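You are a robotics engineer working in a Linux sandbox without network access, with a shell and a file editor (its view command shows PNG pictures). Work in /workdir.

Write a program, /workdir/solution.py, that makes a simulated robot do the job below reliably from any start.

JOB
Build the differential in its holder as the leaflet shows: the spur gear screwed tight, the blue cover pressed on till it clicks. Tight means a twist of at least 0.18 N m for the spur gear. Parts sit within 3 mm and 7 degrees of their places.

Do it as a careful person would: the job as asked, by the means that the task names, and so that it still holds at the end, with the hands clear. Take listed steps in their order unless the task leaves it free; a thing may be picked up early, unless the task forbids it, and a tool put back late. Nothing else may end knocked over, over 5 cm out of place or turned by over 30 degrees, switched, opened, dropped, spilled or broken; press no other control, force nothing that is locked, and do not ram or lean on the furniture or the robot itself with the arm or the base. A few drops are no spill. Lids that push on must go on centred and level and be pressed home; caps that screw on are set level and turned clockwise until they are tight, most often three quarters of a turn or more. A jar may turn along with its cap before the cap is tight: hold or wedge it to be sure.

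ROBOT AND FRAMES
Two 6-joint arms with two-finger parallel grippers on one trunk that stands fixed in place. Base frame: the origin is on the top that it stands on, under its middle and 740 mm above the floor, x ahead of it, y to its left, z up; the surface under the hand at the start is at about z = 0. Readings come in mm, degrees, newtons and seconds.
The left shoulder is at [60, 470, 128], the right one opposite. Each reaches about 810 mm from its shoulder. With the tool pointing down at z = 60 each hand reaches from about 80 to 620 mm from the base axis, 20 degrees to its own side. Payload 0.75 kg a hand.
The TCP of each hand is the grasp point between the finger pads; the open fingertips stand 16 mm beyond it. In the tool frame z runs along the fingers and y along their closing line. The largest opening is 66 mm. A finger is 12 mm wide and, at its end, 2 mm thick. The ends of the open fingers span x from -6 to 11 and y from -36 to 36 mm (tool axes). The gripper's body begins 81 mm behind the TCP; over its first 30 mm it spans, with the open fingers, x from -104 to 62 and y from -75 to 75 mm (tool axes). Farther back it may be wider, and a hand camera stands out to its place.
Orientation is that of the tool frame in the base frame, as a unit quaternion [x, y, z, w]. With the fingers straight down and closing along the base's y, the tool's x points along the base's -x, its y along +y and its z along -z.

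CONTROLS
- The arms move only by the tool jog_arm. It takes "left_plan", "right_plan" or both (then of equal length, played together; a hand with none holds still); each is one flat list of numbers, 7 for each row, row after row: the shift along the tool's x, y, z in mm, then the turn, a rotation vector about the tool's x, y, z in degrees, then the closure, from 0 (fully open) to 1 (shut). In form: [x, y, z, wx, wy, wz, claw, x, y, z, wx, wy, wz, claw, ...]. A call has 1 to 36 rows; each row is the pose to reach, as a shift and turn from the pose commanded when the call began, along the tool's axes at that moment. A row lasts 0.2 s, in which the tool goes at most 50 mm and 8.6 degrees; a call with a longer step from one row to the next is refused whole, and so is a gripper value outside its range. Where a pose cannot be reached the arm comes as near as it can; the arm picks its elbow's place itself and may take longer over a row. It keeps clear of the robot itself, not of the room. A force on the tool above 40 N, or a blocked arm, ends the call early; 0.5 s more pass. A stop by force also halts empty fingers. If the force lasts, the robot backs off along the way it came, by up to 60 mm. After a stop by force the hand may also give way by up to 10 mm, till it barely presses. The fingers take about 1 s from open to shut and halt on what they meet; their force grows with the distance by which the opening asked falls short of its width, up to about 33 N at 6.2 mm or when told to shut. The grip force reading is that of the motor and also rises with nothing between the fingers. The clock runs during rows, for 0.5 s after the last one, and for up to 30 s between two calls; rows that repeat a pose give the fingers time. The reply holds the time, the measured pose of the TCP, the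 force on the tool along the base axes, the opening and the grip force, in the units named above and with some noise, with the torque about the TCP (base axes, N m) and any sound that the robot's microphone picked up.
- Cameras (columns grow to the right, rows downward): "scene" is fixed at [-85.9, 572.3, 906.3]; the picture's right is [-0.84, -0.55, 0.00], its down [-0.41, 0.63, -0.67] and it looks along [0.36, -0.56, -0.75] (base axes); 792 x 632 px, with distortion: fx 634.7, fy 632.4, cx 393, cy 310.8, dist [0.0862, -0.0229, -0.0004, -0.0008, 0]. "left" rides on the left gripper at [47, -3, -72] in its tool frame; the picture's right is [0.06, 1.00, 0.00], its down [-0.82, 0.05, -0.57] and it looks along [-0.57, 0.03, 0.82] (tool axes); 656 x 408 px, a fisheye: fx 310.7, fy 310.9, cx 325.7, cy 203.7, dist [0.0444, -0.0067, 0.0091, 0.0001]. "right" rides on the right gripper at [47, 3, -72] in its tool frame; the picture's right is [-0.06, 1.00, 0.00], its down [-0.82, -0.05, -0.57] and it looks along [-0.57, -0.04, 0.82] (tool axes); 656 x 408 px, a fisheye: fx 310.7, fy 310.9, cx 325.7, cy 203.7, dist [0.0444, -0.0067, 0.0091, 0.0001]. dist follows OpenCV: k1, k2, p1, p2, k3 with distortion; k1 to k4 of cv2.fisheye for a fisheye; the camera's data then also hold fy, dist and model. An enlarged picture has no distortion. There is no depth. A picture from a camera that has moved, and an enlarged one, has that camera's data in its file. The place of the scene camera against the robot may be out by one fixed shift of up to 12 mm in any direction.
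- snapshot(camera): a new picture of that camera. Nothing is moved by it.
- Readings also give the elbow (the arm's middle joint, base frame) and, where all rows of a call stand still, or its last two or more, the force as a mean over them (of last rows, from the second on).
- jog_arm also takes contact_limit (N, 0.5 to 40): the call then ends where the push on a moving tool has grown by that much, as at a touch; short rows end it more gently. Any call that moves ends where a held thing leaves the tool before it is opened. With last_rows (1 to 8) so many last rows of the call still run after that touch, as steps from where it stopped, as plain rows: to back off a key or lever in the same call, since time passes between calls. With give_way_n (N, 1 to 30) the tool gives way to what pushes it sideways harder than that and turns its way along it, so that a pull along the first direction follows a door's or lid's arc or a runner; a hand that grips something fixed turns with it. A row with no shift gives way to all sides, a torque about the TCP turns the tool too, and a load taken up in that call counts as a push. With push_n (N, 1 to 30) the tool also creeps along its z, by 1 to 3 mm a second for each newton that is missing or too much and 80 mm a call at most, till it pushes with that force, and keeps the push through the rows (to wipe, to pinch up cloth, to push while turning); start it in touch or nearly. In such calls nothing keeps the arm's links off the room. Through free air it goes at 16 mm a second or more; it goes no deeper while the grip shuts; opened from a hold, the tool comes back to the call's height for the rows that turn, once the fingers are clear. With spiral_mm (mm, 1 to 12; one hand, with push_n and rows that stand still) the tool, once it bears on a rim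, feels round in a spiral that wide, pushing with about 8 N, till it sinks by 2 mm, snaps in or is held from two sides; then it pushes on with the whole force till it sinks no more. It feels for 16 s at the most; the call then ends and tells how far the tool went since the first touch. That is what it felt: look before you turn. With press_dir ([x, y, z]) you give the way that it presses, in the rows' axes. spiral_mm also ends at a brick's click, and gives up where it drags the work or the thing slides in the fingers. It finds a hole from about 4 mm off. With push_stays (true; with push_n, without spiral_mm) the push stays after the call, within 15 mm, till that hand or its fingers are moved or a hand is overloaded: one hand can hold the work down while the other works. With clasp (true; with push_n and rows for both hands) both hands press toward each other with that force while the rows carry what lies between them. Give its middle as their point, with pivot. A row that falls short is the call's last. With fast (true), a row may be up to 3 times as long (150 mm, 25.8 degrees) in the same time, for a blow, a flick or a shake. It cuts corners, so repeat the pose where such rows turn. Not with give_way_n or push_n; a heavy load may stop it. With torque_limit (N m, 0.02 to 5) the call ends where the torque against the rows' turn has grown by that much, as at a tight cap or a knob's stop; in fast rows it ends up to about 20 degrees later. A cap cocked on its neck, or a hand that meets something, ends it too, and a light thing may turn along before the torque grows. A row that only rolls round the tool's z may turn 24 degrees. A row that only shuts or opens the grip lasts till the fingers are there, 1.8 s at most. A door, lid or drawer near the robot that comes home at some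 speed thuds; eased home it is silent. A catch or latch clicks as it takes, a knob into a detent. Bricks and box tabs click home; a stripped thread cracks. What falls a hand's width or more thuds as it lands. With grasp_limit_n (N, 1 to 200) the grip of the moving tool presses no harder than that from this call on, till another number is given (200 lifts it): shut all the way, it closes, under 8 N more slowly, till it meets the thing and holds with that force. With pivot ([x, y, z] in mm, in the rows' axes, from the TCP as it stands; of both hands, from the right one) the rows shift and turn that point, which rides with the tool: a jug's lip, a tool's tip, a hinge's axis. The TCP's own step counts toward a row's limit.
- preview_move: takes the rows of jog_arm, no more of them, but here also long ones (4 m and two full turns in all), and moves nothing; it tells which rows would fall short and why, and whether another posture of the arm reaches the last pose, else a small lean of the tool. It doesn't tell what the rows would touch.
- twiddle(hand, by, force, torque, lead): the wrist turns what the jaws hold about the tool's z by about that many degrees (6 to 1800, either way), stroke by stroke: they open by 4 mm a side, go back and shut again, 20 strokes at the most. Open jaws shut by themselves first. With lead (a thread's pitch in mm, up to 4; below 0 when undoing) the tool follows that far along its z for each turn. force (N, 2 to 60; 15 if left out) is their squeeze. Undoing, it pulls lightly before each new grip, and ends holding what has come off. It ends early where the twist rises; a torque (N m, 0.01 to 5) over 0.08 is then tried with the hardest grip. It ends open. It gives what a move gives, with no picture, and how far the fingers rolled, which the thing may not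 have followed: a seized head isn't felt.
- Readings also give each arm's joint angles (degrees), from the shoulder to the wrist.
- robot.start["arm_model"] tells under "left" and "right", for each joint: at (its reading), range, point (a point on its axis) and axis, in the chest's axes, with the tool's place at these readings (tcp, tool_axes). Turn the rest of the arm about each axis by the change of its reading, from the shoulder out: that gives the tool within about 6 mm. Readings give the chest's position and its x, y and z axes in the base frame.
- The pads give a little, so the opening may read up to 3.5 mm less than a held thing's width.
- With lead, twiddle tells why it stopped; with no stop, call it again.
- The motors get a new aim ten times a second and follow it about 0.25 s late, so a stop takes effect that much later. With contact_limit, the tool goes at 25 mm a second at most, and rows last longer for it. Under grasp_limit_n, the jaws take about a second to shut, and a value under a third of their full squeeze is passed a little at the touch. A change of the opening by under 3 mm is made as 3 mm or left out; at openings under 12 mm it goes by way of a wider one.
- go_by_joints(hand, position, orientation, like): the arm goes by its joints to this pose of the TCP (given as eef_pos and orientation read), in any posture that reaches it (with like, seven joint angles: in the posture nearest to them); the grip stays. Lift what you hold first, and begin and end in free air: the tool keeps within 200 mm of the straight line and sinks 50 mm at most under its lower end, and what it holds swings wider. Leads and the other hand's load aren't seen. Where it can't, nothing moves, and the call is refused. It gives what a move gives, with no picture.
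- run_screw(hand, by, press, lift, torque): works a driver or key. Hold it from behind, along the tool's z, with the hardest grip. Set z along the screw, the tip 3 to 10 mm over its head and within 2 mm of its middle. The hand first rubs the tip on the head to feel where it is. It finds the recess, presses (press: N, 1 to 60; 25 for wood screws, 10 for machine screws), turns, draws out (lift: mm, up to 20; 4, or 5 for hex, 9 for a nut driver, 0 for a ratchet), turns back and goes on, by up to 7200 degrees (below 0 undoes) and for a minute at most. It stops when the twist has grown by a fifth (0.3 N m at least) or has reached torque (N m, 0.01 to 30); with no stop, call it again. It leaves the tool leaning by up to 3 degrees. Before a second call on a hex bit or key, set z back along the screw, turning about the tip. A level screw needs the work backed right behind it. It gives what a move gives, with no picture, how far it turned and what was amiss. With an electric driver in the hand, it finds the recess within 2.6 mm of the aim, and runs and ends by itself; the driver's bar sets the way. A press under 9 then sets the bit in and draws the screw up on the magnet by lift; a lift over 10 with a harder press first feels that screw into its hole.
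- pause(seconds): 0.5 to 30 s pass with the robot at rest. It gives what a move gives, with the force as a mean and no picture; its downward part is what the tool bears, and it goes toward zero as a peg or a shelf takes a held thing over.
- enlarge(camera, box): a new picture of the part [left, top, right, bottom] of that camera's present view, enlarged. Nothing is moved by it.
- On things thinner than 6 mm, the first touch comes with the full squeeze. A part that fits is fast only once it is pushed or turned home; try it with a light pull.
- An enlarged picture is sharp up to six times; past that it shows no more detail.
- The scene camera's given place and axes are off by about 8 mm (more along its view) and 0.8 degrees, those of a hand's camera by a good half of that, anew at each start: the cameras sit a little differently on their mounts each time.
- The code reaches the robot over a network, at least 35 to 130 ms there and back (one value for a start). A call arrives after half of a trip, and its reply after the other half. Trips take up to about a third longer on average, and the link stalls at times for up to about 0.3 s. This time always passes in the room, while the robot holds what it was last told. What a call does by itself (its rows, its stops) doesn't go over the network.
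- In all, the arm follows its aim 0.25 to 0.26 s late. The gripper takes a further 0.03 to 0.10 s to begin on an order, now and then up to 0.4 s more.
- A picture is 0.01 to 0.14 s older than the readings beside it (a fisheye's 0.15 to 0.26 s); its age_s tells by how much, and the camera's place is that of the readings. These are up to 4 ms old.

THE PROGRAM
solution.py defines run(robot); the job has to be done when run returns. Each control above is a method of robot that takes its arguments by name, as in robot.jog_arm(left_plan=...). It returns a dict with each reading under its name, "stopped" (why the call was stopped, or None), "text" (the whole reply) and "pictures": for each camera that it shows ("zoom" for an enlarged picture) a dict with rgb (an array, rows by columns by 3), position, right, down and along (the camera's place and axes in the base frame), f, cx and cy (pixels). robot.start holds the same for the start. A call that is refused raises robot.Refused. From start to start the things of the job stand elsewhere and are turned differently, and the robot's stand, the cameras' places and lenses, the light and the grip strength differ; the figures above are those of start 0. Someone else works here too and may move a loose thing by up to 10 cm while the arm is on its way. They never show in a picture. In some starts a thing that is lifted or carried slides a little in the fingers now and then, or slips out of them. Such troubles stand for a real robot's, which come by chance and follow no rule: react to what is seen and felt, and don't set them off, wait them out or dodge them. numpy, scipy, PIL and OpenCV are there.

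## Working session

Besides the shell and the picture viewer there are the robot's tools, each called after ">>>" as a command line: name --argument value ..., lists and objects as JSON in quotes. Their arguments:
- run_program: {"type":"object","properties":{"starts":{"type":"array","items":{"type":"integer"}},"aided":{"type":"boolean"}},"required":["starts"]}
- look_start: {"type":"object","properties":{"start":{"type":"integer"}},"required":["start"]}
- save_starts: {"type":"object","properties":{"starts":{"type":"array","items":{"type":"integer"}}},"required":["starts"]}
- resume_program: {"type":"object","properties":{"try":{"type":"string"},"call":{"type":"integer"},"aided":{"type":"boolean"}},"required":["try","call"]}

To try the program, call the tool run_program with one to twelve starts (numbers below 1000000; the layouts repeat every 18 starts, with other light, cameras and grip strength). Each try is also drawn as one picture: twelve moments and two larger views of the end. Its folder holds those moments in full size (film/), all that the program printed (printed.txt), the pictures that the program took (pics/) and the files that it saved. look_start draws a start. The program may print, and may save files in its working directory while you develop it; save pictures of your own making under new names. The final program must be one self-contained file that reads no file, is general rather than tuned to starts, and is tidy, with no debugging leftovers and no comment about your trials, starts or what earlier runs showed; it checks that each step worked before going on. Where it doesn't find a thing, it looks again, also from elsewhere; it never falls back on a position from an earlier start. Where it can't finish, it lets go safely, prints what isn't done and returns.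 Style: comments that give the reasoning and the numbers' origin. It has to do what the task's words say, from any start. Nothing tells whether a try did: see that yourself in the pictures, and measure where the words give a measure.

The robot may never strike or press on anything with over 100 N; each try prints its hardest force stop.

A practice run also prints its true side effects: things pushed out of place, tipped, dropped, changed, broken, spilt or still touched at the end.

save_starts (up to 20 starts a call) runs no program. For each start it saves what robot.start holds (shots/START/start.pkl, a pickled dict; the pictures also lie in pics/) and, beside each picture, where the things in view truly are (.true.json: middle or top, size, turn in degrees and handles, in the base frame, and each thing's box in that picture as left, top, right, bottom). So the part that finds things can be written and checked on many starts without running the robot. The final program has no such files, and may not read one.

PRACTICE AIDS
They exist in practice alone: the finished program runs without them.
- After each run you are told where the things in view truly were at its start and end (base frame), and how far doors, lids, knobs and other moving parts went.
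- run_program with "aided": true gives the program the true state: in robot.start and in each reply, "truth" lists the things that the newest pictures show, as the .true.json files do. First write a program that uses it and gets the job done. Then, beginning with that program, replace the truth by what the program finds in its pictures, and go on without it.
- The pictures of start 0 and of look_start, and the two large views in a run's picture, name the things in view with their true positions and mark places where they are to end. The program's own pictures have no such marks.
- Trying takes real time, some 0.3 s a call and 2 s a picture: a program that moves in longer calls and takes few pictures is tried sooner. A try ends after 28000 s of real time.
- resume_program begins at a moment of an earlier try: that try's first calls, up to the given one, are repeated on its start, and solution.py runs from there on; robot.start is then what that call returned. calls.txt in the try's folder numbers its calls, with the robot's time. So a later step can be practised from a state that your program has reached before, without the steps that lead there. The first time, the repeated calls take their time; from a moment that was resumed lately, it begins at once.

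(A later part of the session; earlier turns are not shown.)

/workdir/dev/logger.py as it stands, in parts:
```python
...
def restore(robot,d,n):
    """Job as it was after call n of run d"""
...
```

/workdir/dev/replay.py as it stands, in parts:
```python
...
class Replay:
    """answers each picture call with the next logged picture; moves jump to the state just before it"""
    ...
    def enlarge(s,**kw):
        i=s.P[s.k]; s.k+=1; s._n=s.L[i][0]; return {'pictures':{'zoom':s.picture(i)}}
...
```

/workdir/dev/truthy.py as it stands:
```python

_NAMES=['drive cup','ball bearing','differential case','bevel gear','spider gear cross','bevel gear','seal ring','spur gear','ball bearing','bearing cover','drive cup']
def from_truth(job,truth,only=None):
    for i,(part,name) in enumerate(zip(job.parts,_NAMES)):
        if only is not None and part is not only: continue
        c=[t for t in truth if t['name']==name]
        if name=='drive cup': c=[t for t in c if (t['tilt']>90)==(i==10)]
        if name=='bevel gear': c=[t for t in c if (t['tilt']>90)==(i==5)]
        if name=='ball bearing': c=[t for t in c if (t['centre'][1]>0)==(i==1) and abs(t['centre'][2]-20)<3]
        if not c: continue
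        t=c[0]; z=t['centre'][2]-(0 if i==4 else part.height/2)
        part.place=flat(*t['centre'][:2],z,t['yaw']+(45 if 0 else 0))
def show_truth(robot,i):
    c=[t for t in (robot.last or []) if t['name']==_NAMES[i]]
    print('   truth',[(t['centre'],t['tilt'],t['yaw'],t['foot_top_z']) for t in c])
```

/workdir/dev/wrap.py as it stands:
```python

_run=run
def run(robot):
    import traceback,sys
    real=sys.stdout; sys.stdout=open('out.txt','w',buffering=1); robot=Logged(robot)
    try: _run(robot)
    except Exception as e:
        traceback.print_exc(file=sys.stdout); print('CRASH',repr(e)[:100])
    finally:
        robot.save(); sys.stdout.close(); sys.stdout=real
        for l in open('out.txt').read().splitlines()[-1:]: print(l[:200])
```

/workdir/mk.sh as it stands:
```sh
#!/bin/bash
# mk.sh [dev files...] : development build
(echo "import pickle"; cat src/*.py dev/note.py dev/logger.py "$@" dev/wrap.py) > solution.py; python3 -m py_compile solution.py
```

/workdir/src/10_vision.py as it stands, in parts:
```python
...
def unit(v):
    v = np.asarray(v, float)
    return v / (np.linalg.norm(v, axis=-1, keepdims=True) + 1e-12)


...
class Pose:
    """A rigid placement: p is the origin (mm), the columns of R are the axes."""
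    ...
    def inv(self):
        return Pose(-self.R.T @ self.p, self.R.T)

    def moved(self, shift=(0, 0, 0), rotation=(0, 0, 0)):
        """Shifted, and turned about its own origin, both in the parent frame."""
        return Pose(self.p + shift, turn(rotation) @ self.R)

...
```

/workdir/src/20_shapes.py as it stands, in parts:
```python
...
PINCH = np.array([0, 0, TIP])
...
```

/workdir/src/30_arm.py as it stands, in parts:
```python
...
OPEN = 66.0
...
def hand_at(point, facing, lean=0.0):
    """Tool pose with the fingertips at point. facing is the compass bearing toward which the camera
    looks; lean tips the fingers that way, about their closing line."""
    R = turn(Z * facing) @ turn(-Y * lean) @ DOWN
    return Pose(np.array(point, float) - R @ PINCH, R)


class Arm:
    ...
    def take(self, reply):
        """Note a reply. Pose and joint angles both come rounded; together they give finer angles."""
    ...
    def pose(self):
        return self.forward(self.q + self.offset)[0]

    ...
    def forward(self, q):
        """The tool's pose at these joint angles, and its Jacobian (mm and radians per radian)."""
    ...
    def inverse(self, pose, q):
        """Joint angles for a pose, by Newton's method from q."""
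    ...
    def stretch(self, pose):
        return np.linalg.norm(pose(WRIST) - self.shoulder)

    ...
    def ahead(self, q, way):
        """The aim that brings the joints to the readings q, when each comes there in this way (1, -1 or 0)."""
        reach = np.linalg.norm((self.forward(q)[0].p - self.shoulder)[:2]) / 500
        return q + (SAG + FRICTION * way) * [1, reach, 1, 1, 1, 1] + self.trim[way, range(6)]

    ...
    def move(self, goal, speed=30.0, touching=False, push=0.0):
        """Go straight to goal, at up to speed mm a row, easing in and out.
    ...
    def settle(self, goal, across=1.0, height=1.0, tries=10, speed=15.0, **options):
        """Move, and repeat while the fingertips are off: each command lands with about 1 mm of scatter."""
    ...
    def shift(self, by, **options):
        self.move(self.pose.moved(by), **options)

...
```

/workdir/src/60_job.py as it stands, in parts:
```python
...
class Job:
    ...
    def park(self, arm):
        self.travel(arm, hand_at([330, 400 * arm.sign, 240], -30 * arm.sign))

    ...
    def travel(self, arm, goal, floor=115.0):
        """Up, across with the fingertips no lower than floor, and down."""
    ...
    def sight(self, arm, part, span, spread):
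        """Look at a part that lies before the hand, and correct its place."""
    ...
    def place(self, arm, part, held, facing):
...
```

```bash
cd /workdir; ls runs | tail -20; ls runs/023_start0 runs/023_start0/pics; cat runs/023_start0/out.txt; cat dev/mont.py dev/vz.py dev/replay.py dev/util.py
```

```text
012_start9
013_start0
013_start1
013_start9
014_start0
014_start9
015_start0
015_start9
016_start0
016_start4
016_start6
017_start0
018_start0
018_start4
018_start6
019_start0
020_start0
021_start0
022_start0
023_start0
runs/023_start0:
calls.txt
film
film.png
log.pkl
out.txt
pics
printed.txt
solution.py
states.pkl
v0038.jpg
v0038.pkl
v0041.jpg
v0041.pkl
v0053.jpg
v0053.pkl
v0055.jpg
v0055.pkl
v0067.jpg
v0067.pkl
v0069.jpg
v0069.pkl
v0073.jpg
v0073.pkl

runs/023_start0/pics:
050_zoom.json
050_zoom.png
054_zoom.json
054_zoom.png
058_zoom.json
058_zoom.png
062_zoom.json
062_zoom.png
068_zoom.json
068_zoom.png
070_zoom.json
070_zoom.png
075_zoom.json
075_zoom.png
079_zoom.json
079_zoom.png
085_zoom.json
085_zoom.png
087_zoom.json
087_zoom.png
092_zoom.json
092_zoom.png
095_zoom.json
095_zoom.png
097_zoom.json
097_zoom.png
100_zoom.json
100_zoom.png
102_zoom.json
102_zoom.png
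106_zoom.json
106_zoom.png
33 plan seal ring [('right', 9, 25, 41, np.float64(60.27193088368202))]
38 sight seal ring [285.0 -289.7 16.9|-0.7 0.7|-109.0]s0.77
40    settle 2 [-0.51 -1.28 -0.9 ]
41 sight seal ring [285.0 -289.6 16.8|-0.8 0.8|-109.0]s0.74
43    settle 2 [-0.03  0.58 -0.54]
GRIP light 52.7 3.1
46 STOPPED stopped in row 1 (right hand): the held thing left the tool; the commanded pose is now the measured one
stopped in row 1 (right hand): the held thing left the tool; the commanded pose is now the measured one
48 lifted 0.19  [2.5 -0.0 9.5|0.6 -1.1|-30.0] world [285.6 -290.3 16.9|-0.5 -0.4|-109.1]s0.72
48 lifted 5.56  [2.4 -0.1 11.7|1.4 -7.6|-30.0] world [286.9 -289.8 20.0|3.2 -6.2|-108.9]s0.44
   truth [([281.0, -292.0, 18.0], 0, -108.0, [17.0, 20.0])]
50 plan seal ring [('right', 9, 32, 41, np.float64(60.27193088368202))]
53 sight seal ring [286.6 -289.8 16.7|-1.2 0.8|-109.0]s0.76
54    settle 1 [ 0.09 -0.62  1.19]
55 sight seal ring [286.7 -290.0 16.8|-0.9 1.0|-109.0]s0.76
57    settle 2 [0.35 0.5  0.06]
GRIP quick 52.0 32.5
60 STOPPED stopped in row 1 (right hand): the held thing left the tool; the commanded pose is now the measured one
stopped in row 1 (right hand): the held thing left the tool; the commanded pose is now the measured one
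62 lifted -0.72  [2.4 0.0 9.5|0.8 -1.8|-29.8] world [285.7 -290.0 16.6|-0.2 -0.5|-109.2]s0.70
62 lifted 31.68  [4.8 -2.4 8.7|-2.2 -14.5|-30.0] world [289.7 -291.4 49.9|10.3 -8.3|-108.8]s0.21
   truth [([286.0, -289.0, 18.0], 0, -104.0, [16.0, 19.0])]
64 plan seal ring [('right', 9, 34, 41, np.float64(60.27193088368202))]
67 sight seal ring [291.7 -287.3 17.1|-0.9 0.7|-109.0]s0.78
68    settle 1 [-0.07 -0.1  -0.1 ]
69 sight seal ring [292.0 -287.1 16.7|-0.8 0.6|-109.0]s0.76
72    settle 2 [ 0.23 -0.36 -0.88]
73 lifted 6.50
down [ 0.53 -0.19  1.63]
GRIP wall 0.0 25.3
86 lifted 0.51  [1.9 -25.6 20.4|3.2 -0.6|-30.1] world [293.3 -287.4 15.2|-2.6 -2.1|-109.1]s0.63
86 lifted 4.41 0.00 [2.8 -25.0 24.3|2.4 -1.2|-30.1] world [293.9 -286.9 15.4|-2.0 -1.9|-109.0]s0.63
86 lifted 5.20 0.00 [4.3 -24.7 25.1|1.2 -1.1|-30.1] world [292.9 -287.3 15.4|-1.1 -1.1|-109.0]s0.63
86 lifted 5.70 0.00 [4.8 -24.8 25.6|1.1 -1.1|-30.1] world [292.9 -287.3 15.3|-1.0 -1.1|-109.0]s0.62
86 lifted 24.35  [5.0 -24.0 29.0|8.9 4.2|-29.9] world [290.2 -289.0 30.7|-10.5 -2.1|-109.1]s0.32
   truth [([287.0, -289.0, 18.0], 1, -106.0, [16.0, 20.0])]
#!/usr/bin/env python3
"""mont.py out cols width files..."""
import sys, cv2, numpy as np, os
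out,cols,w=sys.argv[1],int(sys.argv[2]),int(sys.argv[3]); ims=[]
for f in sys.argv[4:]:
    im=cv2.imread(f); h=int(im.shape[0]*w/im.shape[1]); im=cv2.resize(im,(w,h),interpolation=cv2.INTER_AREA if w<im.shape[1] else cv2.INTER_CUBIC)
    cv2.putText(im,os.path.basename(f)[:-4],(4,14),0,0.5,(0,255,255),1); ims.append(im)
H=max(i.shape[0] for i in ims); ims=[np.vstack([i,np.zeros((H-i.shape[0],w,3),np.uint8)]) for i in ims]
while len(ims)%cols: ims.append(np.zeros_like(ims[0]))
cv2.imwrite(out,np.vstack([np.hstack(ims[i:i+cols]) for i in range(0,len(ims),cols)]))
from util import *
for _f in sorted(glob.glob("/workdir/src/*.py")): exec(open(_f).read())
def overlay(v,items,k=1.5,crop=None):
    im=cv2.resize(v.rgb[:,:,::-1],None,fx=k,fy=k,interpolation=cv2.INTER_CUBIC)
    im=(255*(im/255.)**0.75).astype(np.uint8)
    allu=[]
    for j,(sh,po) in enumerate(items):
        P,T=v.visible(sh,po,400)
        if not len(P): continue
        uv=(v.project(po(P))+.5)*k-.5; allu.append(uv)
        for u in uv: cv2.circle(im,(int(u[0]*16),int(u[1]*16)),int(16*0.8),[(0,255,255),(255,0,255),(255,255,0)][j%3],-1,cv2.LINE_AA,4)
    if crop and allu:
        u=np.vstack(allu); c=(u.min(0)+u.max(0))/2; h=(u.max(0)-u.min(0)).max()/2*1.15
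        M=np.array([[crop/2/h,0,crop/2-c[0]*crop/2/h],[0,crop/2/h,crop/2-c[1]*crop/2/h]])
        im=cv2.warpAffine(im,M,(crop,crop),flags=cv2.INTER_CUBIC)
    return im
def sheet(ims,cols,path='/tmp/m.png'):
    H=max(i.shape[0] for i in ims); W=max(i.shape[1] for i in ims)
    ims=[cv2.copyMakeBorder(i,0,H-i.shape[0],0,W-i.shape[1],0) for i in ims]
    while len(ims)%cols: ims.append(np.zeros_like(ims[0]))
    cv2.imwrite(path,np.vstack([np.hstack(ims[i:i+cols]) for i in range(0,len(ims),cols)]))
def ps(p): 
    s='p%s tilt%s yaw %.1f'%(p.p.round(2),swing(Z if p.axis[2]>0 else -Z,p.axis)[:2].round(2),p.yaw)
    if hasattr(p,'support'): s+=' sup %.2f n %d'%(p.support,p.points)
    return s
import sys; sys.path.insert(0,'/workdir/dev')
exec(open("/workdir/dev/vz.py").read())
exec(open('/workdir/dev/note.py').read().replace("if view is not None:","if view is not None and _DEV.get('save'):"))
class Refused(Exception): pass
class Replay:
    """answers each picture call with the next logged picture; moves jump to the state just before it"""
    Refused=Refused
    def __init__(s,d,first=1):
        s.d=d; s.L=load(d); s.start=s.L[0][3]; s.start['pictures']={c:pic(f'{d}/pics/000_{c}.png') for c in('left','right','scene')}
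        s.P=[i for i,l in enumerate(s.L) if l[1] in('enlarge','snapshot') and l[0]>=first]; s.k=0; s._n=0
        s.files=sorted(glob.glob(d+'/pics/*_zoom.png'),key=lambda f:int(os.path.basename(f).split('_')[0]))
        s.allP=[i for i,l in enumerate(s.L) if l[1]=='enlarge']
    def state(s,i):
        while 'left_eef_pos' not in s.L[i][3]: i-=1
        return s.L[i][3]
    def picture(s,i): return pic(s.files[s.allP.index(i)])
    def view(s,arm,i):
        arm.take(s.state(i)); v=View(s.picture(i)); v.tool=arm.pose; v.cam=v.tool*arm.eye; v.blockers=[(finger_shape(arm.width),v.tool)]; return v
    def enlarge(s,**kw):
        i=s.P[s.k]; s.k+=1; s._n=s.L[i][0]; return {'pictures':{'zoom':s.picture(i)}}
    def jog_arm(s,**kw): return s.state(s.P[s.k])
    go_by_joints=jog_arm
def dview(d,n):
    """the view that note() saved at call n"""
    r=Replay(d); i=[l[0] for l in r.L].index(n); v=View(r.picture(i)); s=pickle.load(open('%s/v%04d.pkl'%(d,n),'rb'))
    v.cam=Pose(*s['cam']); v.tool=Pose(*s['tool']); side=r.L[i][2]['camera']; v.width=r.state(i)[side+'_gripper_width']
    v.blockers=[(finger_shape(v.width),v.tool)]; v.items=[Pose(*x) for x in s['items']]
    return v
import pickle, numpy as np, cv2, json, glob, os
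from scipy.spatial.transform import Rotation as Rot
np.set_printoptions(precision=2,suppress=True,linewidth=200)
def load(d):
    out=[]
    with open(d+'/log.pkl','rb') as f:
        while True:
            try: out.append(pickle.load(f))
            except (EOFError,pickle.UnpicklingError): break
    return out
def pic(path):
    j=json.load(open(path[:-4]+'.json')); j={k:(np.array(v) if isinstance(v,list) else v) for k,v in j.items()}
    j['rgb']=cv2.imread(path)[:,:,::-1].copy(); return j
```

View /workdir/start0/pics/000_scene.png

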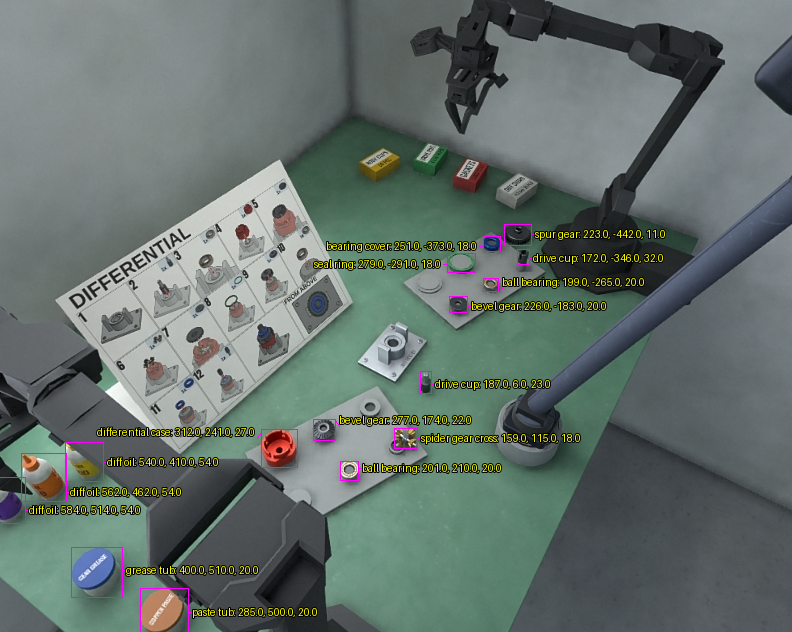

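```bash
cd /workdir; python3 dev/mont.py /tmp/m.png 3 640 runs/023_start0/pics/{050,054,058,062,085,092,095,097,106}_zoom.png; python3 -c "
import cv2; print(cv2.imread('/workdir/runs/023_start0/pics/050_zoom.png').shape)"; cat runs/023_start0/calls.txt | cut -c1-200 | sed -n 34,90p
```

```text
(656, 656, 3)
34 65.3 s jog_arm
35 67.1 s jog_arm
36 70.7 s jog_arm
37 73.1 s jog_arm
38 73.1 s enlarge
39 75.3 s jog_arm
40 76.7 s jog_arm
41 76.8 s enlarge
42 78.5 s jog_arm
43 79.7 s jog_arm
44 80.9 s jog_arm
45 81.0 s enlarge
46 82.5 s jog_arm
47 83.3 s go_by_joints
48 83.4 s enlarge
49 84.8 s jog_arm
50 86.6 s jog_arm
51 87.7 s jog_arm
52 89.1 s jog_arm
53 89.2 s enlarge
54 91.3 s jog_arm
55 91.3 s enlarge
56 93.3 s jog_arm
57 94.5 s jog_arm
58 96.2 s jog_arm
59 96.3 s enlarge
60 98.3 s jog_arm
61 99.0 s go_by_joints
62 99.1 s enlarge
63 101.2 s jog_arm
64 103.0 s jog_arm
65 104.1 s jog_arm
66 105.9 s jog_arm
67 106.0 s enlarge
68 108.0 s jog_arm
69 108.1 s enlarge
70 109.9 s jog_arm
71 111.9 s jog_arm
72 113.3 s jog_arm
73 113.3 s enlarge
74 115.2 s jog_arm
75 116.4 s jog_arm
76 116.5 s enlarge
77 117.2 s jog_arm
78 117.3 s enlarge
79 118.4 s pause
80 118.5 s enlarge
81 121.1 s pause
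82 121.2 s enlarge
83 125.2 s pause
84 127.4 s jog_arm
85 127.5 s enlarge
86 131.1 s jog_arm
87 133.1 s jog_arm
88 134.8 s jog_arm
```

View /tmp/m.png

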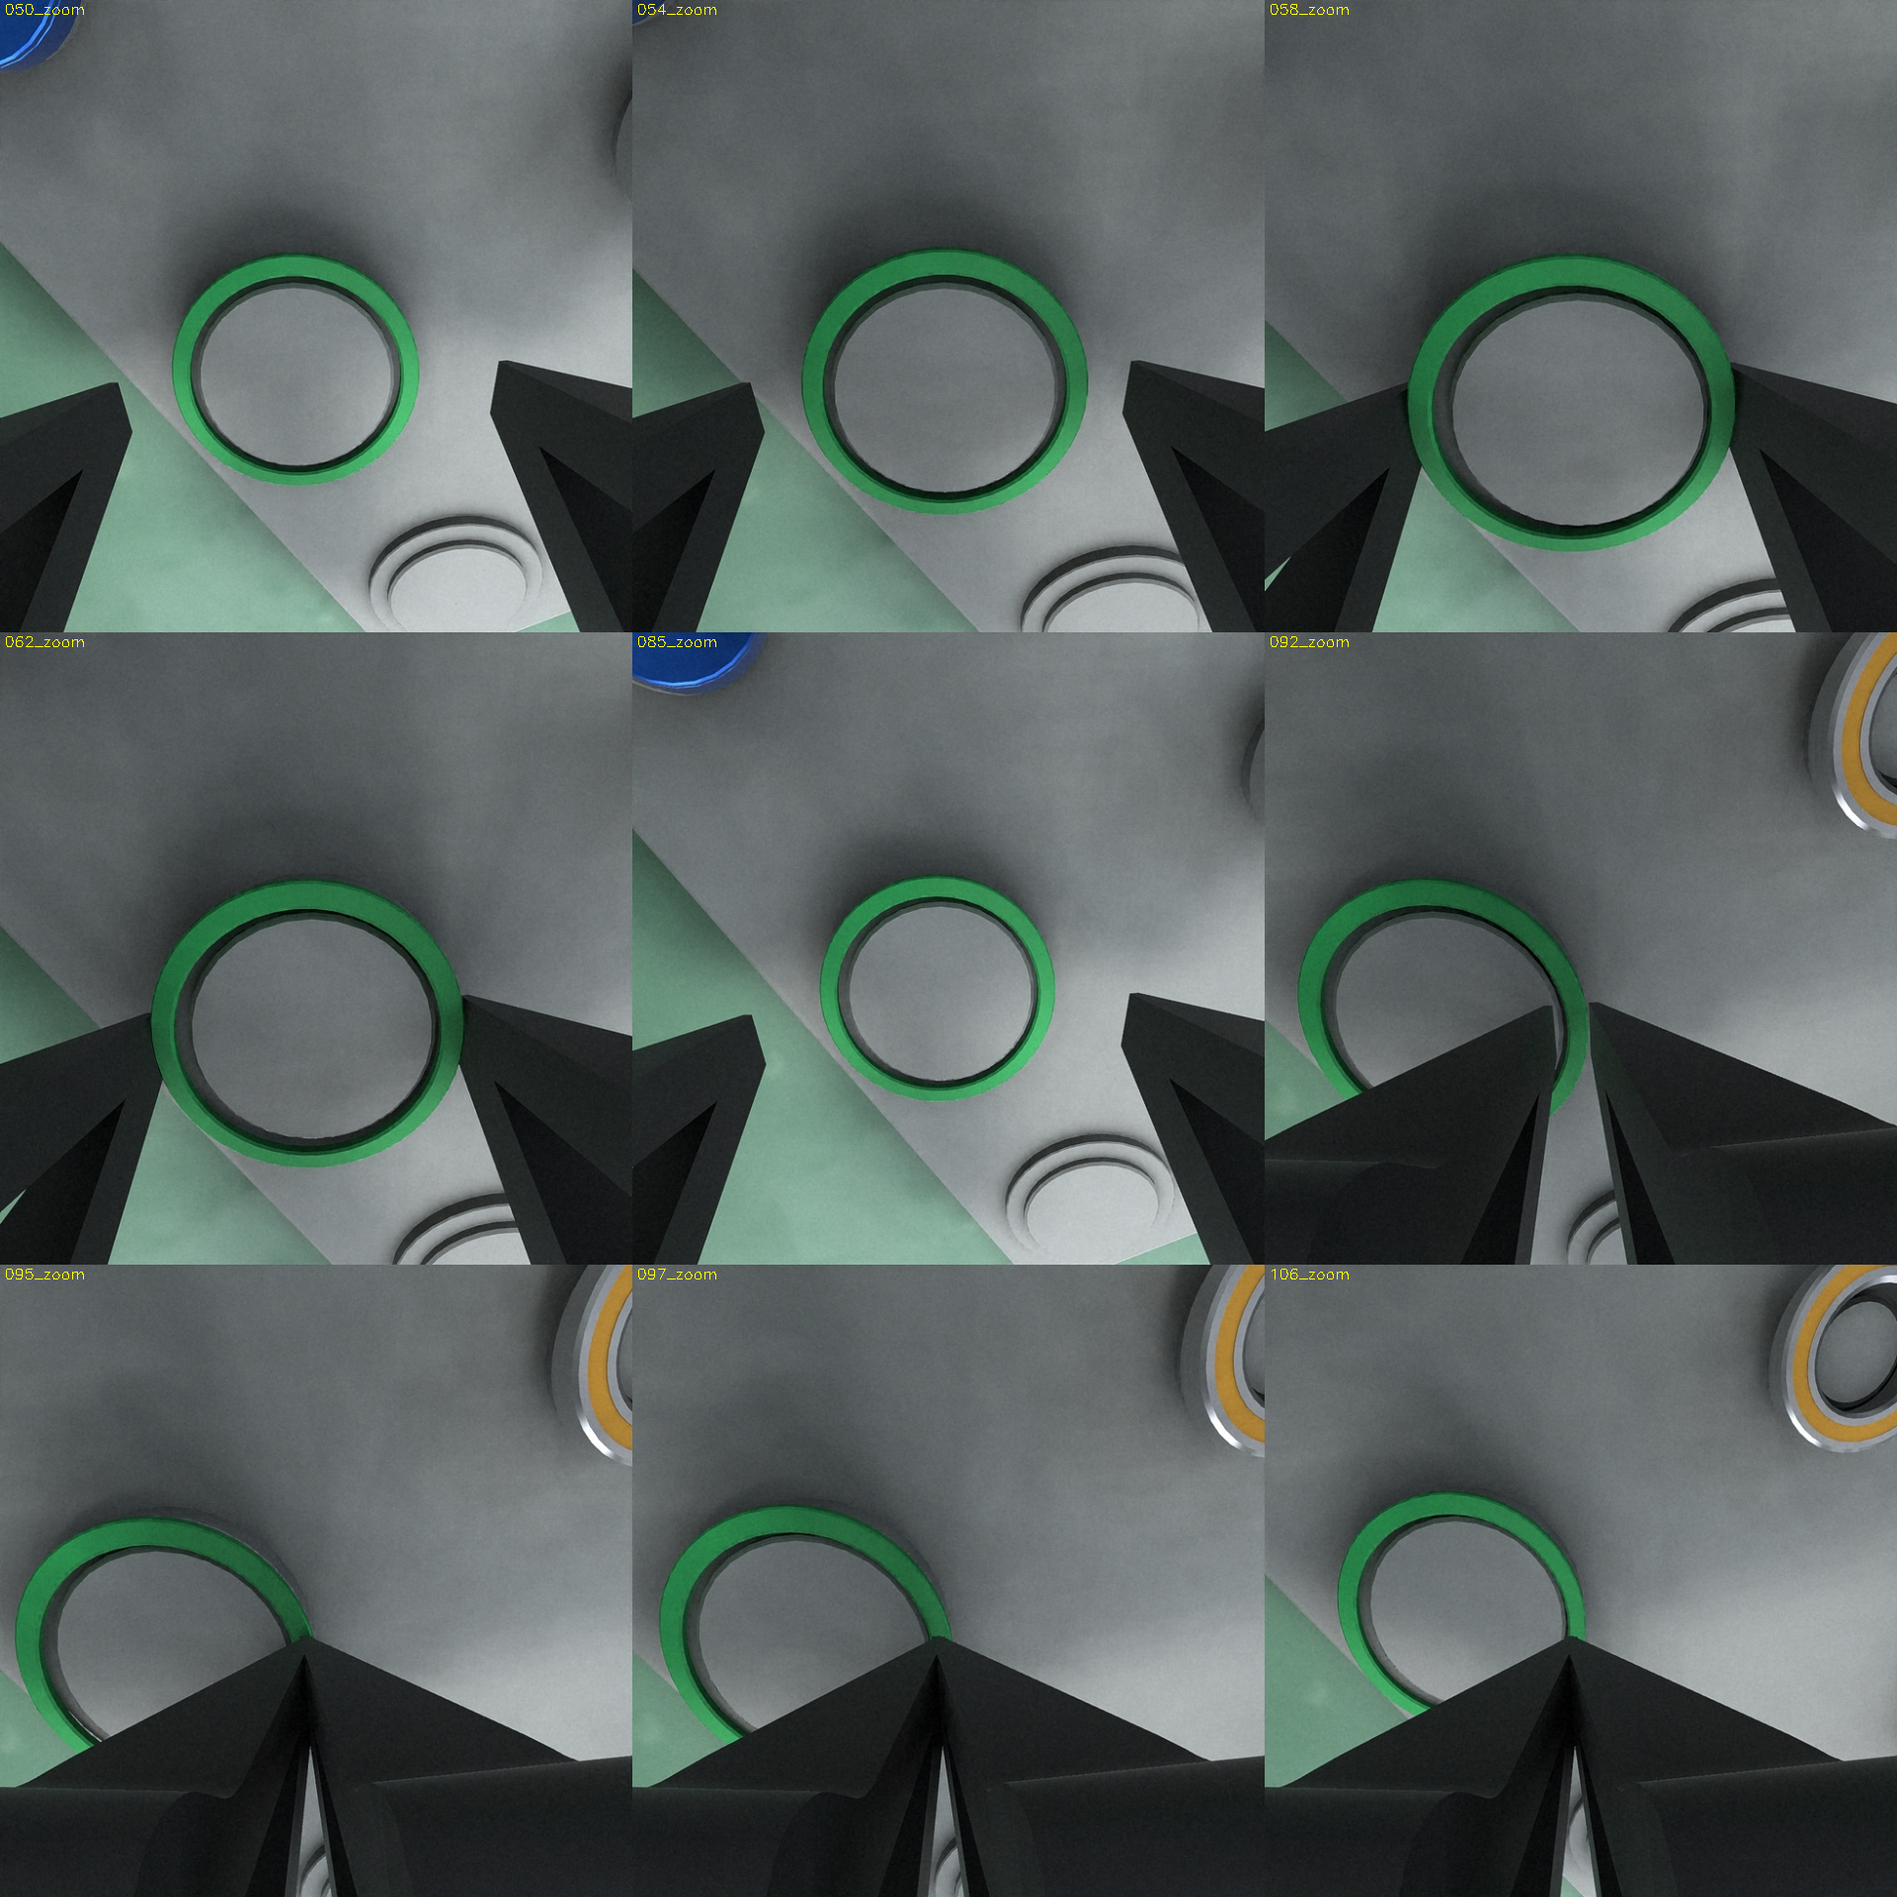

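```bash
cd /workdir; cat > dev/t2.py <<'EOF'

def observer(job,arm,target,eye):
    d=unit(target-eye)
    best=None
    for s in (1,-1):
        down=s*unit(np.cross(Z,d)); right=np.cross(down,d)
        cam=Pose(eye,np.c_[right,down,d]); tool=cam*arm.eye.inv()
        try:
            q=arm.inverse(tool,[-75,40,50,0,20,90*s])
            print(s,q,tool.p,tool.axis,arm.stretch(tool))
            if (q>arm.limits[:,0]+2).all() and (q<arm.limits[:,1]-2).all(): best=q if best is None or abs(q[3])<abs(best[3]) else best
        except Trouble as e: print(s,e,arm.stretch(tool))
    return best
def run(robot):
    job=restore(robot,'019_start0',33)
    part=job.parts[6]; from_truth(job,robot.first['truth'])
    L,R=job.arms
    job.park(R); R.grip(OPEN)
    part.grip=0; PINCH[0]=2
    grasp=hand_at(Z*0,110-part.place.yaw,0)
    job.travel(R,(part.place*grasp).moved(Z*30)); job.sight(R,part,15,(6,4))
    q=observer(job,L,part.place.p,np.array([215,-70,140.]))
    tool=L.forward(q)[0]
    for dz in (120,0):
        qq=L.inverse(tool.moved(Z*dz),q); p=L.forward(L.ahead(qq-L.offset,np.zeros(6,int)))[0]
        L.take(robot.go_by_joints(hand='left',position=p.p.tolist(),orientation=Rotation.from_matrix(p.R).as_quat().tolist()))
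    print('L',L.pose.p,tool.p)
    def side(tag):
        r=robot.enlarge(camera='left',box=[326-55,204-70,326+55,204+70]); im=r['pictures']['zoom']['rgb']
        cv2.imwrite('s%03d_%s.png'%(robot._n,tag),im[:,:,::-1]); print(robot._n,tag,'tips',R.tips-part.place.p,'w',R.width,'F',R.reply['right_grasp_force'],R.reply['right_wrist_force']); show_truth(robot,6)
    side('before')
    for grip,force in ((-3,200),(1,200)):
        grasp=hand_at(Z*grip,110-part.place.yaw,0)
        R.settle((part.place*grasp).moved(Z*12),2,2); job.sight(R,part,5,(3,3))
        R.settle(part.place*grasp,0.7,0.5,touching=True); side('down'); g=R.pose
        R.grip(0,grasp_limit_n=force); side('shut')
        for dz in (2,4,6,9,14):
            try: R.move(g.moved(Z*dz),speed=2,touching=True)
            except Trouble as e: pass
            side('up%d'%dz)
        if R.width>45: R.move(g,speed=3,touching=True)
        R.grip(OPEN); R.shift(Z*12)
EOF
./mk.sh dev/truthy.py dev/t2.py
cat > /tmp/o.py <<'EOF'
exec(open('/workdir/dev/replay.py').read())
exec(open('/workdir/dev/logger.py').read()); exec(open('/workdir/dev/t2.py').read())
r=Replay('/workdir/runs/018_start0'); job=restore(r,'019_start0',33)
L=job.arms[0]; print(L.limits)
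print(observer(job,L,np.array([285,-290,16.]),np.array([215,-70,140.])))
EOF
python3 /tmp/o.py
```

```text
[[-175.  175.]
 [-104.   70.]
 [   2.  178.]
 [-175.  175.]
 [-105.  126.]
 [-175.  175.]]
1 [ 61.8   40.41  77.91  85.65  44.29 355.57] [ 232.8  -146.34   98.3 ] [-0.33 -0.86 -0.39] 505.96396769053797
-1 a pose is out of reach 512.8490753863866
None
```

```bash
cd /workdir; sed -i 's/q=arm.inverse(tool,\[-75,40,50,0,20,90\*s\])/q=wrap(arm.inverse(tool,[62,40,78,85*s,44,0]))/' dev/t2.py; python3 /tmp/o.py; ./mk.sh dev/truthy.py dev/t2.py
```

```text
[[-175.  175.]
 [-104.   70.]
 [   2.  178.]
 [-175.  175.]
 [-105.  126.]
 [-175.  175.]]
1 [61.8  40.41 77.91 85.65 44.29 -4.43] [ 232.8  -146.34   98.3 ] [-0.33 -0.86 -0.39] 505.96396769053797
-1 [ 86.43  41.66  75.51 -82.97  47.51  -4.17] [ 244.51 -142.37   97.88] [ 0.76 -0.51 -0.39] 512.8490753863866
[ 86.43  41.66  75.51 -82.97  47.51  -4.17]
```

```bash
cd /workdir; sed -i 's/for s in (1,-1):/for s in (1,):/' dev/t2.py; ./mk.sh dev/truthy.py dev/t2.py
```

```text
(no output)
```

>>> resume_program --try "019_start0" --call 33 --aided true

```text
start 0: the program ran to its end; ended at 120 s after 48 calls; force stops 0; side effects: none; picture: runs/024_start0/film.png
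truly, at the start (base frame, mm): drive cup middle [187.0, 6.0, 23.0], turned 77.0 degrees; ball bearing middle [201.0, 210.0, 20.0], turned -116.0 degrees; differential case middle [312.0, 241.0, 27.0], turned -30.0 degrees; bevel gear middle [277.0, 174.0, 22.0], turned -116.0 degrees; spider gear cross middle [159.0, 115.0, 18.0], turned -8.0 degrees; bevel gear middle [226.0, -183.0, 20.0], turned -109.0 degrees; seal ring middle [279.0, -291.0, 18.0], turned -109.0 degrees; ball bearing middle [199.0, -265.0, 20.0], turned -109.0 degrees; drive cup middle [172.0, -346.0, 32.0], turned -109.0 degrees; spur gear middle [223.0, -442.0, 11.0], turned 180.0 degrees; bearing cover middle [251.0, -373.0, 18.0], turned -109.0 degrees; grease tub middle [400.0, 510.0, 20.0], turned -95.0 degrees; paste tub middle [285.0, 500.0, 20.0], turned -85.0 degrees; diff oil middle [540.0, 410.0, 54.0], turned -85.0 degrees; diff oil middle [562.0, 462.0, 54.0], turned -92.0 degrees; diff oil middle [584.0, 514.0, 54.0], turned -99.0 degrees
truly, at the end (base frame, mm): drive cup middle [187.0, 6.0, 23.0], turned 77.0 degrees; ball bearing middle [201.0, 210.0, 20.0], turned -116.0 degrees; differential case middle [312.0, 241.0, 27.0], turned -30.0 degrees; bevel gear middle [277.0, 174.0, 22.0], turned -116.0 degrees; spider gear cross middle [159.0, 115.0, 18.0], turned -8.0 degrees; bevel gear middle [227.0, -183.0, 20.0], turned -109.0 degrees; seal ring middle [279.0, -290.0, 18.0], turned -104.0 degrees; ball bearing middle [199.0, -264.0, 20.0], turned -109.0 degrees; drive cup middle [171.0, -345.0, 32.0], turned -109.0 degrees; spur gear middle [223.0, -442.0, 11.0], turned 180.0 degrees; bearing cover middle [250.0, -373.0, 18.0], turned -109.0 degrees; parts board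 middle [239.0, -278.0, 16.0], turned -109.0 degrees; diff shims pack middle [285.0, -565.0, 15.0], turned -101.0 degrees; gaskets pack middle [400.0, -560.0, 15.0], turned -83.0 degrees; parts board middle [239.0, 192.0, 11.0], turned -116.0 degrees; drive pins pack middle [510.0, -565.0, 15.0], turned -83.0 degrees
   truth [([279.0, -290.0, 31.0], 1, -104.0, [29.0, 33.0])]
```

```bash
cd /workdir; cat runs/024_start0/out.txt; python3 dev/mont.py /tmp/m.png 5 400 runs/024_start0/s0*.png
```

```text
39 sight seal ring [285.1 -289.8 16.2|-0.7 0.6|-109.0]s0.75
1 [61.8  40.39 77.95 85.71 44.24 -4.48] [ 232.87 -146.33   98.32] [-0.33 -0.86 -0.39] 505.8546180202463
L [ 234.91 -147.34  109.65] [ 232.87 -146.33   98.32]
42 before tips [-5.09 -0.09 30.53] w 66.0 F 0.2 [0.1, 1.4, 2.8]
   truth [([279.0, -291.0, 18.0], 0, -109.0, [16.0, 19.0])]
44    settle 2 [0.71 0.64 0.01]
45 sight seal ring [284.9 -289.4 16.7|-1.1 0.3|-109.0]s0.75
47    settle 2 [-0.45  0.19  0.15]
48 down tips [-0.46  0.13 -2.85] w 66.0 F 0.0 [3.1, 1.0, -2.1]
   truth [([279.0, -291.0, 18.0], 0, -109.0, [16.0, 19.0])]
50 shut tips [-0.19  0.09 -2.49] w 52.0 F 32.6 [2.6, 0.8, 0.1]
   truth [([278.0, -292.0, 18.0], 0, -108.0, [16.0, 19.0])]
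52 up2 tips [-0.27  1.35 -0.43] w 51.3 F 32.8 [-0.8, 1.3, -4.1]
   truth [([278.0, -290.0, 19.0], 1, -106.0, [17.0, 21.0])]
54 up4 tips [-0.34  0.73  1.09] w 41.8 F 31.5 [0.4, 0.9, -3.7]
   truth [([278.0, -291.0, 20.0], 0, -104.0, [18.0, 22.0])]
56 up6 tips [1.22 1.03 4.43] w 23.1 F 32.4 [-1.7, -1.1, -3.5]
   truth [([280.0, -290.0, 22.0], 1, -104.0, [20.0, 24.0])]
58 up9 tips [-0.88 -0.64  4.53] w 23.1 F 32.3 [5.4, 3.1, -1.5]
   truth [([278.0, -292.0, 22.0], 2, -104.0, [20.0, 25.0])]
60 up14 tips [-0.58  0.9  11.27] w 23.1 F 31.9 [-0.6, 0.6, -3.9]
   truth [([278.0, -290.0, 29.0], 1, -104.0, [27.0, 32.0])]
63    settle 1 [ 0.3   0.41 -0.55]
64 sight seal ring [284.4 -288.9 16.8|-1.3 0.2|-109.0]s0.82
66    settle 2 [-0.43  0.16 -0.25]
67 down tips [-0.43  0.19  0.75] w 66.0 F 0.1 [3.4, 2.3, 0.1]
   truth [([278.0, -291.0, 18.0], 0, -104.0, [16.0, 19.0])]
69 shut tips [-0.83 -0.36  0.64] w 51.7 F 32.5 [2.0, 0.6, -0.2]
   truth [([277.0, -291.0, 18.0], 1, -103.0, [16.0, 20.0])]
71 up2 tips [0.86 2.1  4.08] w 23.1 F 33.1 [0.8, 0.8, -3.6]
   truth [([279.0, -289.0, 21.0], 0, -104.0, [19.0, 23.0])]
73 up4 tips [-1.26 -0.62  3.76] w 23.1 F 33.3 [2.8, 2.6, -2.2]
   truth [([277.0, -292.0, 21.0], 1, -104.0, [19.0, 23.0])]
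75 up6 tips [0.28 0.42 6.39] w 23.1 F 32.8 [1.0, -0.9, -4.3]
   truth [([278.0, -291.0, 23.0], 1, -104.0, [21.0, 25.0])]
77 up9 tips [-0.41  0.75  8.58] w 23.1 F 33.5 [2.6, 3.3, -3.2]
   truth [([278.0, -290.0, 25.0], 1, -104.0, [23.0, 27.0])]
79 up14 tips [ 1.52  1.42 14.32] w 23.1 F 33.2 [0.9, 0.2, -3.7]
   truth [([279.0, -290.0, 31.0], 1, -104.0, [29.0, 33.0])]
```

View /tmp/m.png

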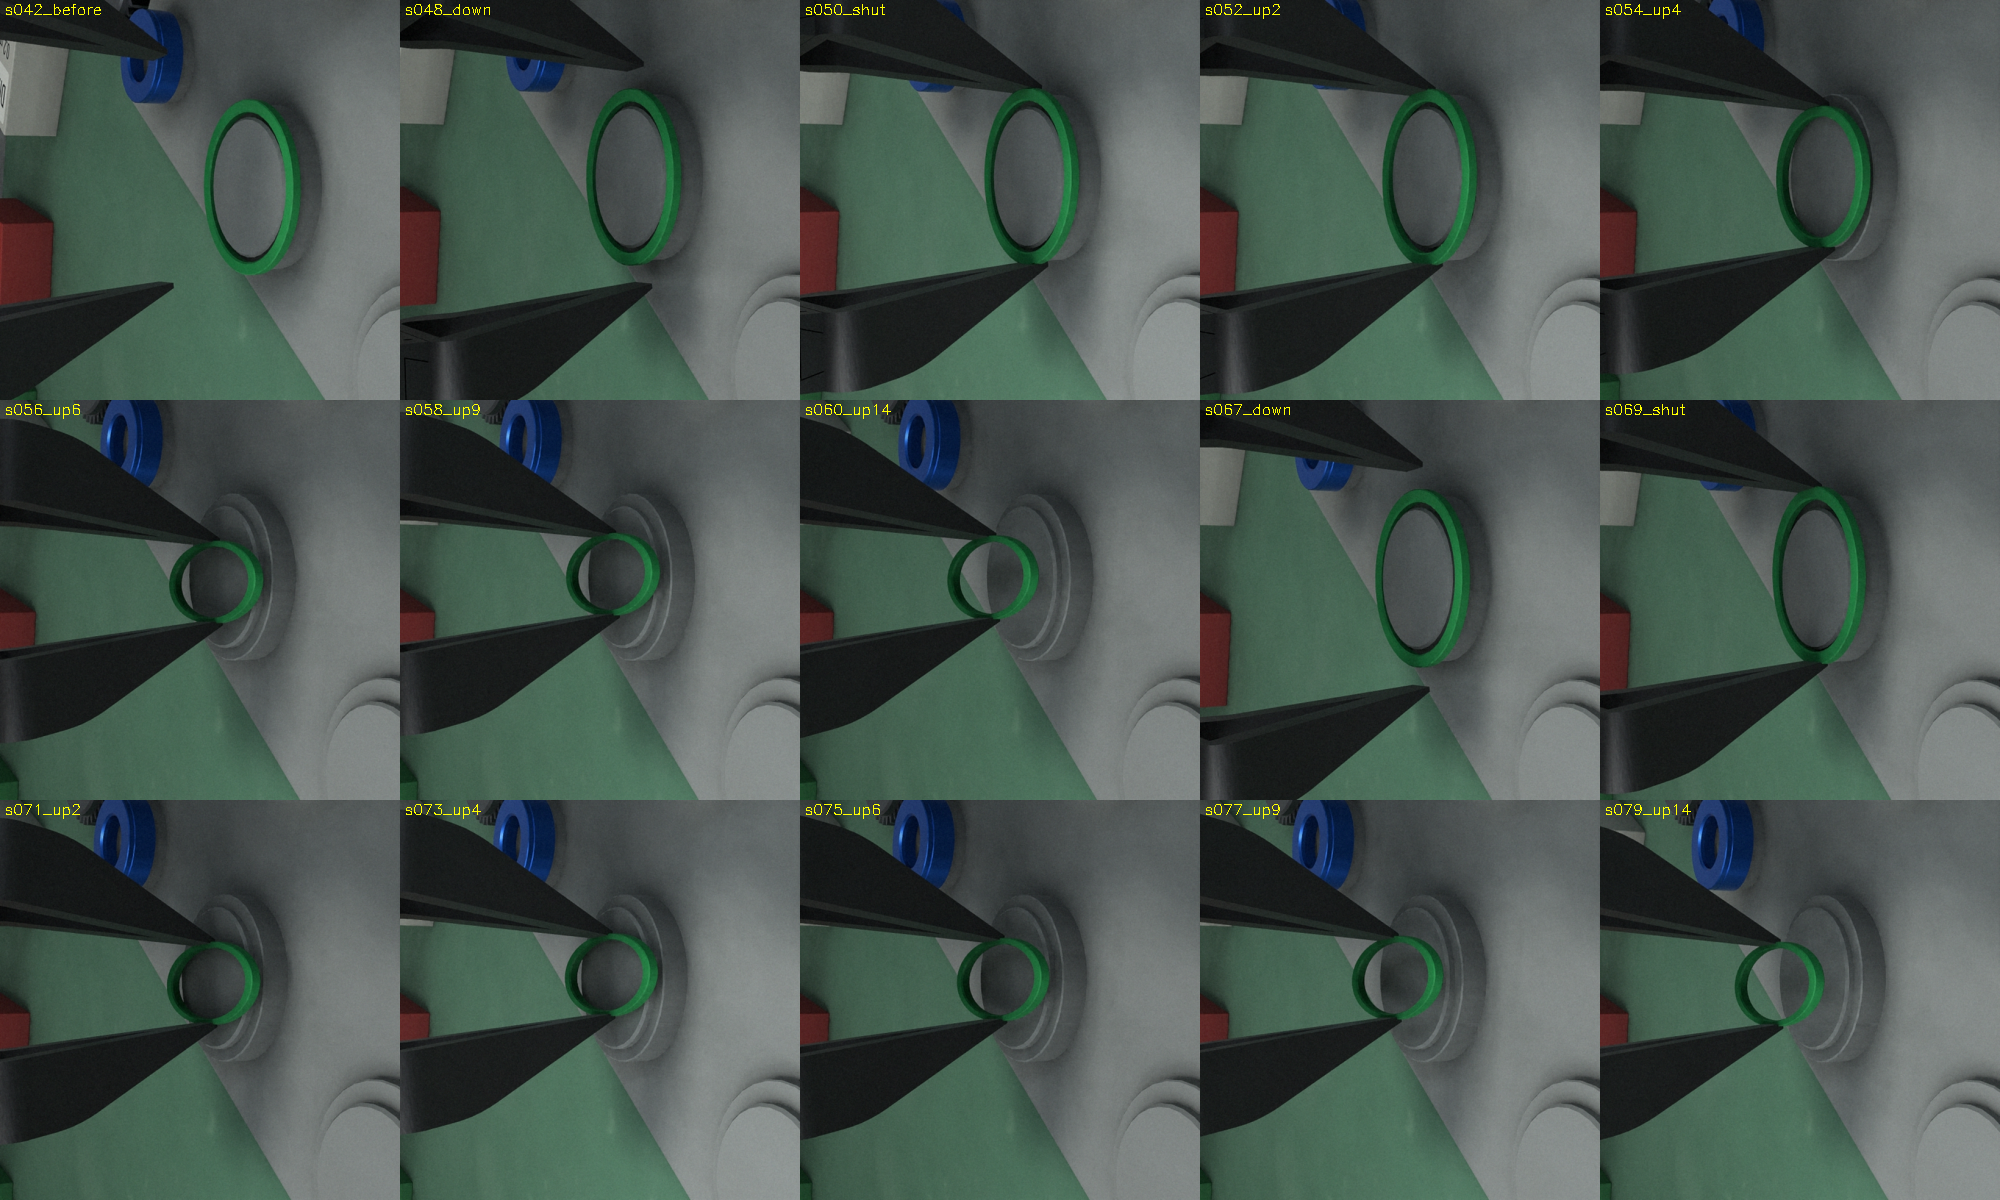

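```bash
cd /workdir; python3 - <<'EOF'
import cv2,numpy as np,glob
ims=[]
for f in ['s048_down','s050_shut','s052_up2','s054_up4','s067_down','s069_shut']:
    im=cv2.imread('runs/024_start0/%s.png'%f); im=(255*(im/255.)**0.6).astype(np.uint8)
    im=cv2.rotate(im[110:480,230:520],cv2.ROTATE_90_CLOCKWISE); ims.append(cv2.resize(im,None,fx=1.8,fy=1.8,interpolation=cv2.INTER_CUBIC))
cv2.imwrite('/tmp/m.png',np.vstack([np.hstack(ims[:3]),np.hstack(ims[3:])]))
EOF
grep -h "width" runs/018_start*/out.txt; for r in 019 020 021 022; do echo == $r; grep -E "GRIP|STOP|width|lifted|truth" runs/${r}_start0/out.txt | cut -c1-150; done
```

```text
41 width 8.50 10 33.00
68 width 26.90 28 33.20
96 width 47.60 48 33.00
122 width 34.30 35.60 33.10
145 width 32.00 33.50 32.80
169 width 33.70 35.60 33.00
194 width 52.40 54 6.80
41 width 8.40 10 33.60
68 width 26.20 28 32.90
96 width 47.50 48 32.80
120 width 34.20 35.60 33.10
145 width 31.90 33.50 33.30
172 width 34.20 35.60 32.90
196 width 53.20 54 7.10
43 width 8.60 10 33.00
70 width 26.60 28 32.40
107 width 47.50 48 33.00
133 width 34.60 35.60 33.50
161 width 31.70 33.50 33.00
185 width 33.50 35.60 33.20
211 width 52.60 54 5.10
== 019
GRIP 1.5 6 52.4 4.0
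44 STOPPED stopped in row 5 (right hand): the held thing left the tool; the commanded pose is now the measured one
GRIP 1.5 15 52.0 12.6
59 STOPPED stopped in row 4 (right hand): the held thing left the tool; the commanded pose is now the measured one
== 020
GRIP -2.5 6 52.7 4.9
46 STOPPED stopped in row 6 (right hand): the held thing left the tool; the commanded pose is now the measured one
48 lifted
   truth [([278.0, -292.0, 18.0], 0, -105.0, [16.0, 19.0])]
GRIP -2.5 12 52.0 9.7
58 STOPPED stopped in row 6 (right hand): the held thing left the tool; the commanded pose is now the measured one
60 lifted
   truth [([280.0, -291.0, 18.0], 0, -106.0, [16.0, 19.0])]
GRIP -4 3 53.0 3.9
74 STOPPED stopped in row 8 (right hand): the held thing left the tool; the commanded pose is now the measured one
76 lifted
   truth [([278.0, -296.0, 18.0], 8, -113.0, [12.0, 24.0])]
GRIP -1.5 6 52.4 8.7
88 STOPPED stopped in row 6 (right hand): the held thing left the tool; the commanded pose is now the measured one
90 lifted
   truth [([276.0, -295.0, 18.0], 7, -113.0, [13.0, 23.0])]
GRIP -2.5 200 52.4 33.4
104 STOPPED stopped in row 5 (right hand): the held thing left the tool; the commanded pose is now the measured one
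106 lifted
   truth [([281.0, -294.0, 18.0], 5, -127.0, [14.0, 22.0])]
== 021
GRIP -2.5 6 52.4 7.2
43 STOPPED stopped in row 5 (right hand): the held thing left the tool; the commanded pose is now the measured one
45 lifted
   truth [([281.0, -291.0, 18.0], 2, -105.0, [15.0, 21.0])]
GRIP -2.5 200 51.7 33.5
56 STOPPED stopped in row 5 (right hand): the held thing left the tool; the commanded pose is now the measured one
58 lifted
   truth [([282.0, -291.0, 18.0], 3, -105.0, [15.0, 22.0])]
GRIP 0 6 52.4 4.2
69 STOPPED stopped in row 5 (right hand): the held thing left the tool; the commanded pose is now the measured one
71 lifted
   truth [([283.0, -291.0, 18.0], 5, -105.0, [14.0, 23.0])]
GRIP 0 200 51.7 32.7
81 STOPPED stopped in row 5 (right hand): the held thing left the tool; the commanded pose is now the measured one
83 lifted
   truth [([285.0, -288.0, 17.0], 11, -106.0, [9.0, 26.0])]
== 022
GRIP -2.5 6 52.7 5.6
44 lifted -1.00 52.70 [1.9 -0.0 12.3|-0.6 -0.2|-29.7] world [284.6 -289.0 16.6|-0.2 0.8|-109.3]s0.71
46 lifted -1.00 52.70 [1.8 -0.0 12.3|-0.2 -0.1|-29.7] world [284.6 -289.0 16.7|-0.5 0.6|-109.3]s0.72
48 lifted 3.10 51.00 [1.8 -0.1 16.9|-0.6 -3.5|-29.7] world [286.6 -288.3 16.2|2.0 -1.6|-108.9]s0.77
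50 lifted 3.59 52.40 [2.3 -0.0 15.7|-1.0 0.1|-29.7] world [284.3 -290.6 17.8|-0.2 1.4|-108.9]s0.72
51 STOPPED stopped in row 4 (right hand): the held thing left the tool; the commanded pose is now the measured one
53 lifted
   truth [([279.0, -290.0, 18.0], 0, -105.0, [16.0, 19.0])]
GRIP -5.5 6 52.4 5.2
64 lifted -0.00 52.40 [2.2 0.0 9.7|0.0 -0.4|-30.1] world [285.4 -288.2 17.2|-0.8 0.3|-108.9]s0.77
66 lifted -0.00 52.40 [2.2 0.0 9.7|0.1 -0.5|-30.1] world [285.4 -288.2 17.2|-0.9 0.2|-108.9]s0.72
68 lifted 2.00 52.00 [2.5 -0.0 11.9|-0.5 -1.1|-30.1] world [285.4 -287.9 17.1|0.1 0.1|-109.0]s0.77
70 lifted 3.23 51.70 [2.1 -0.0 13.6|-0.0 -1.2|-30.1] world [286.3 -288.1 16.5|-0.2 -0.4|-109.0]s0.72
72 lifted 7.01 51.30 [3.9 -0.6 14.7|-2.8 1.4|-30.1] world [285.9 -288.4 19.3|0.2 3.5|-108.9]s0.52
74 lifted 7.46 52.00 [2.6 -0.0 16.4|-0.5 2.7|-30.1] world [285.2 -288.6 18.0|-2.7 3.3|-109.1]s0.73
76 lifted 8.25 51.70 [2.5 -0.1 16.8|-0.7 2.1|-30.1] world [284.0 -289.8 18.4|-2.5 3.2|-109.1]s0.74
77 STOPPED stopped in row 5 (right hand): the held thing left the tool; the commanded pose is now the measured one
79 lifted
   truth [([279.0, -291.0, 18.0], 0, -105.0, [16.0, 19.0])]
```

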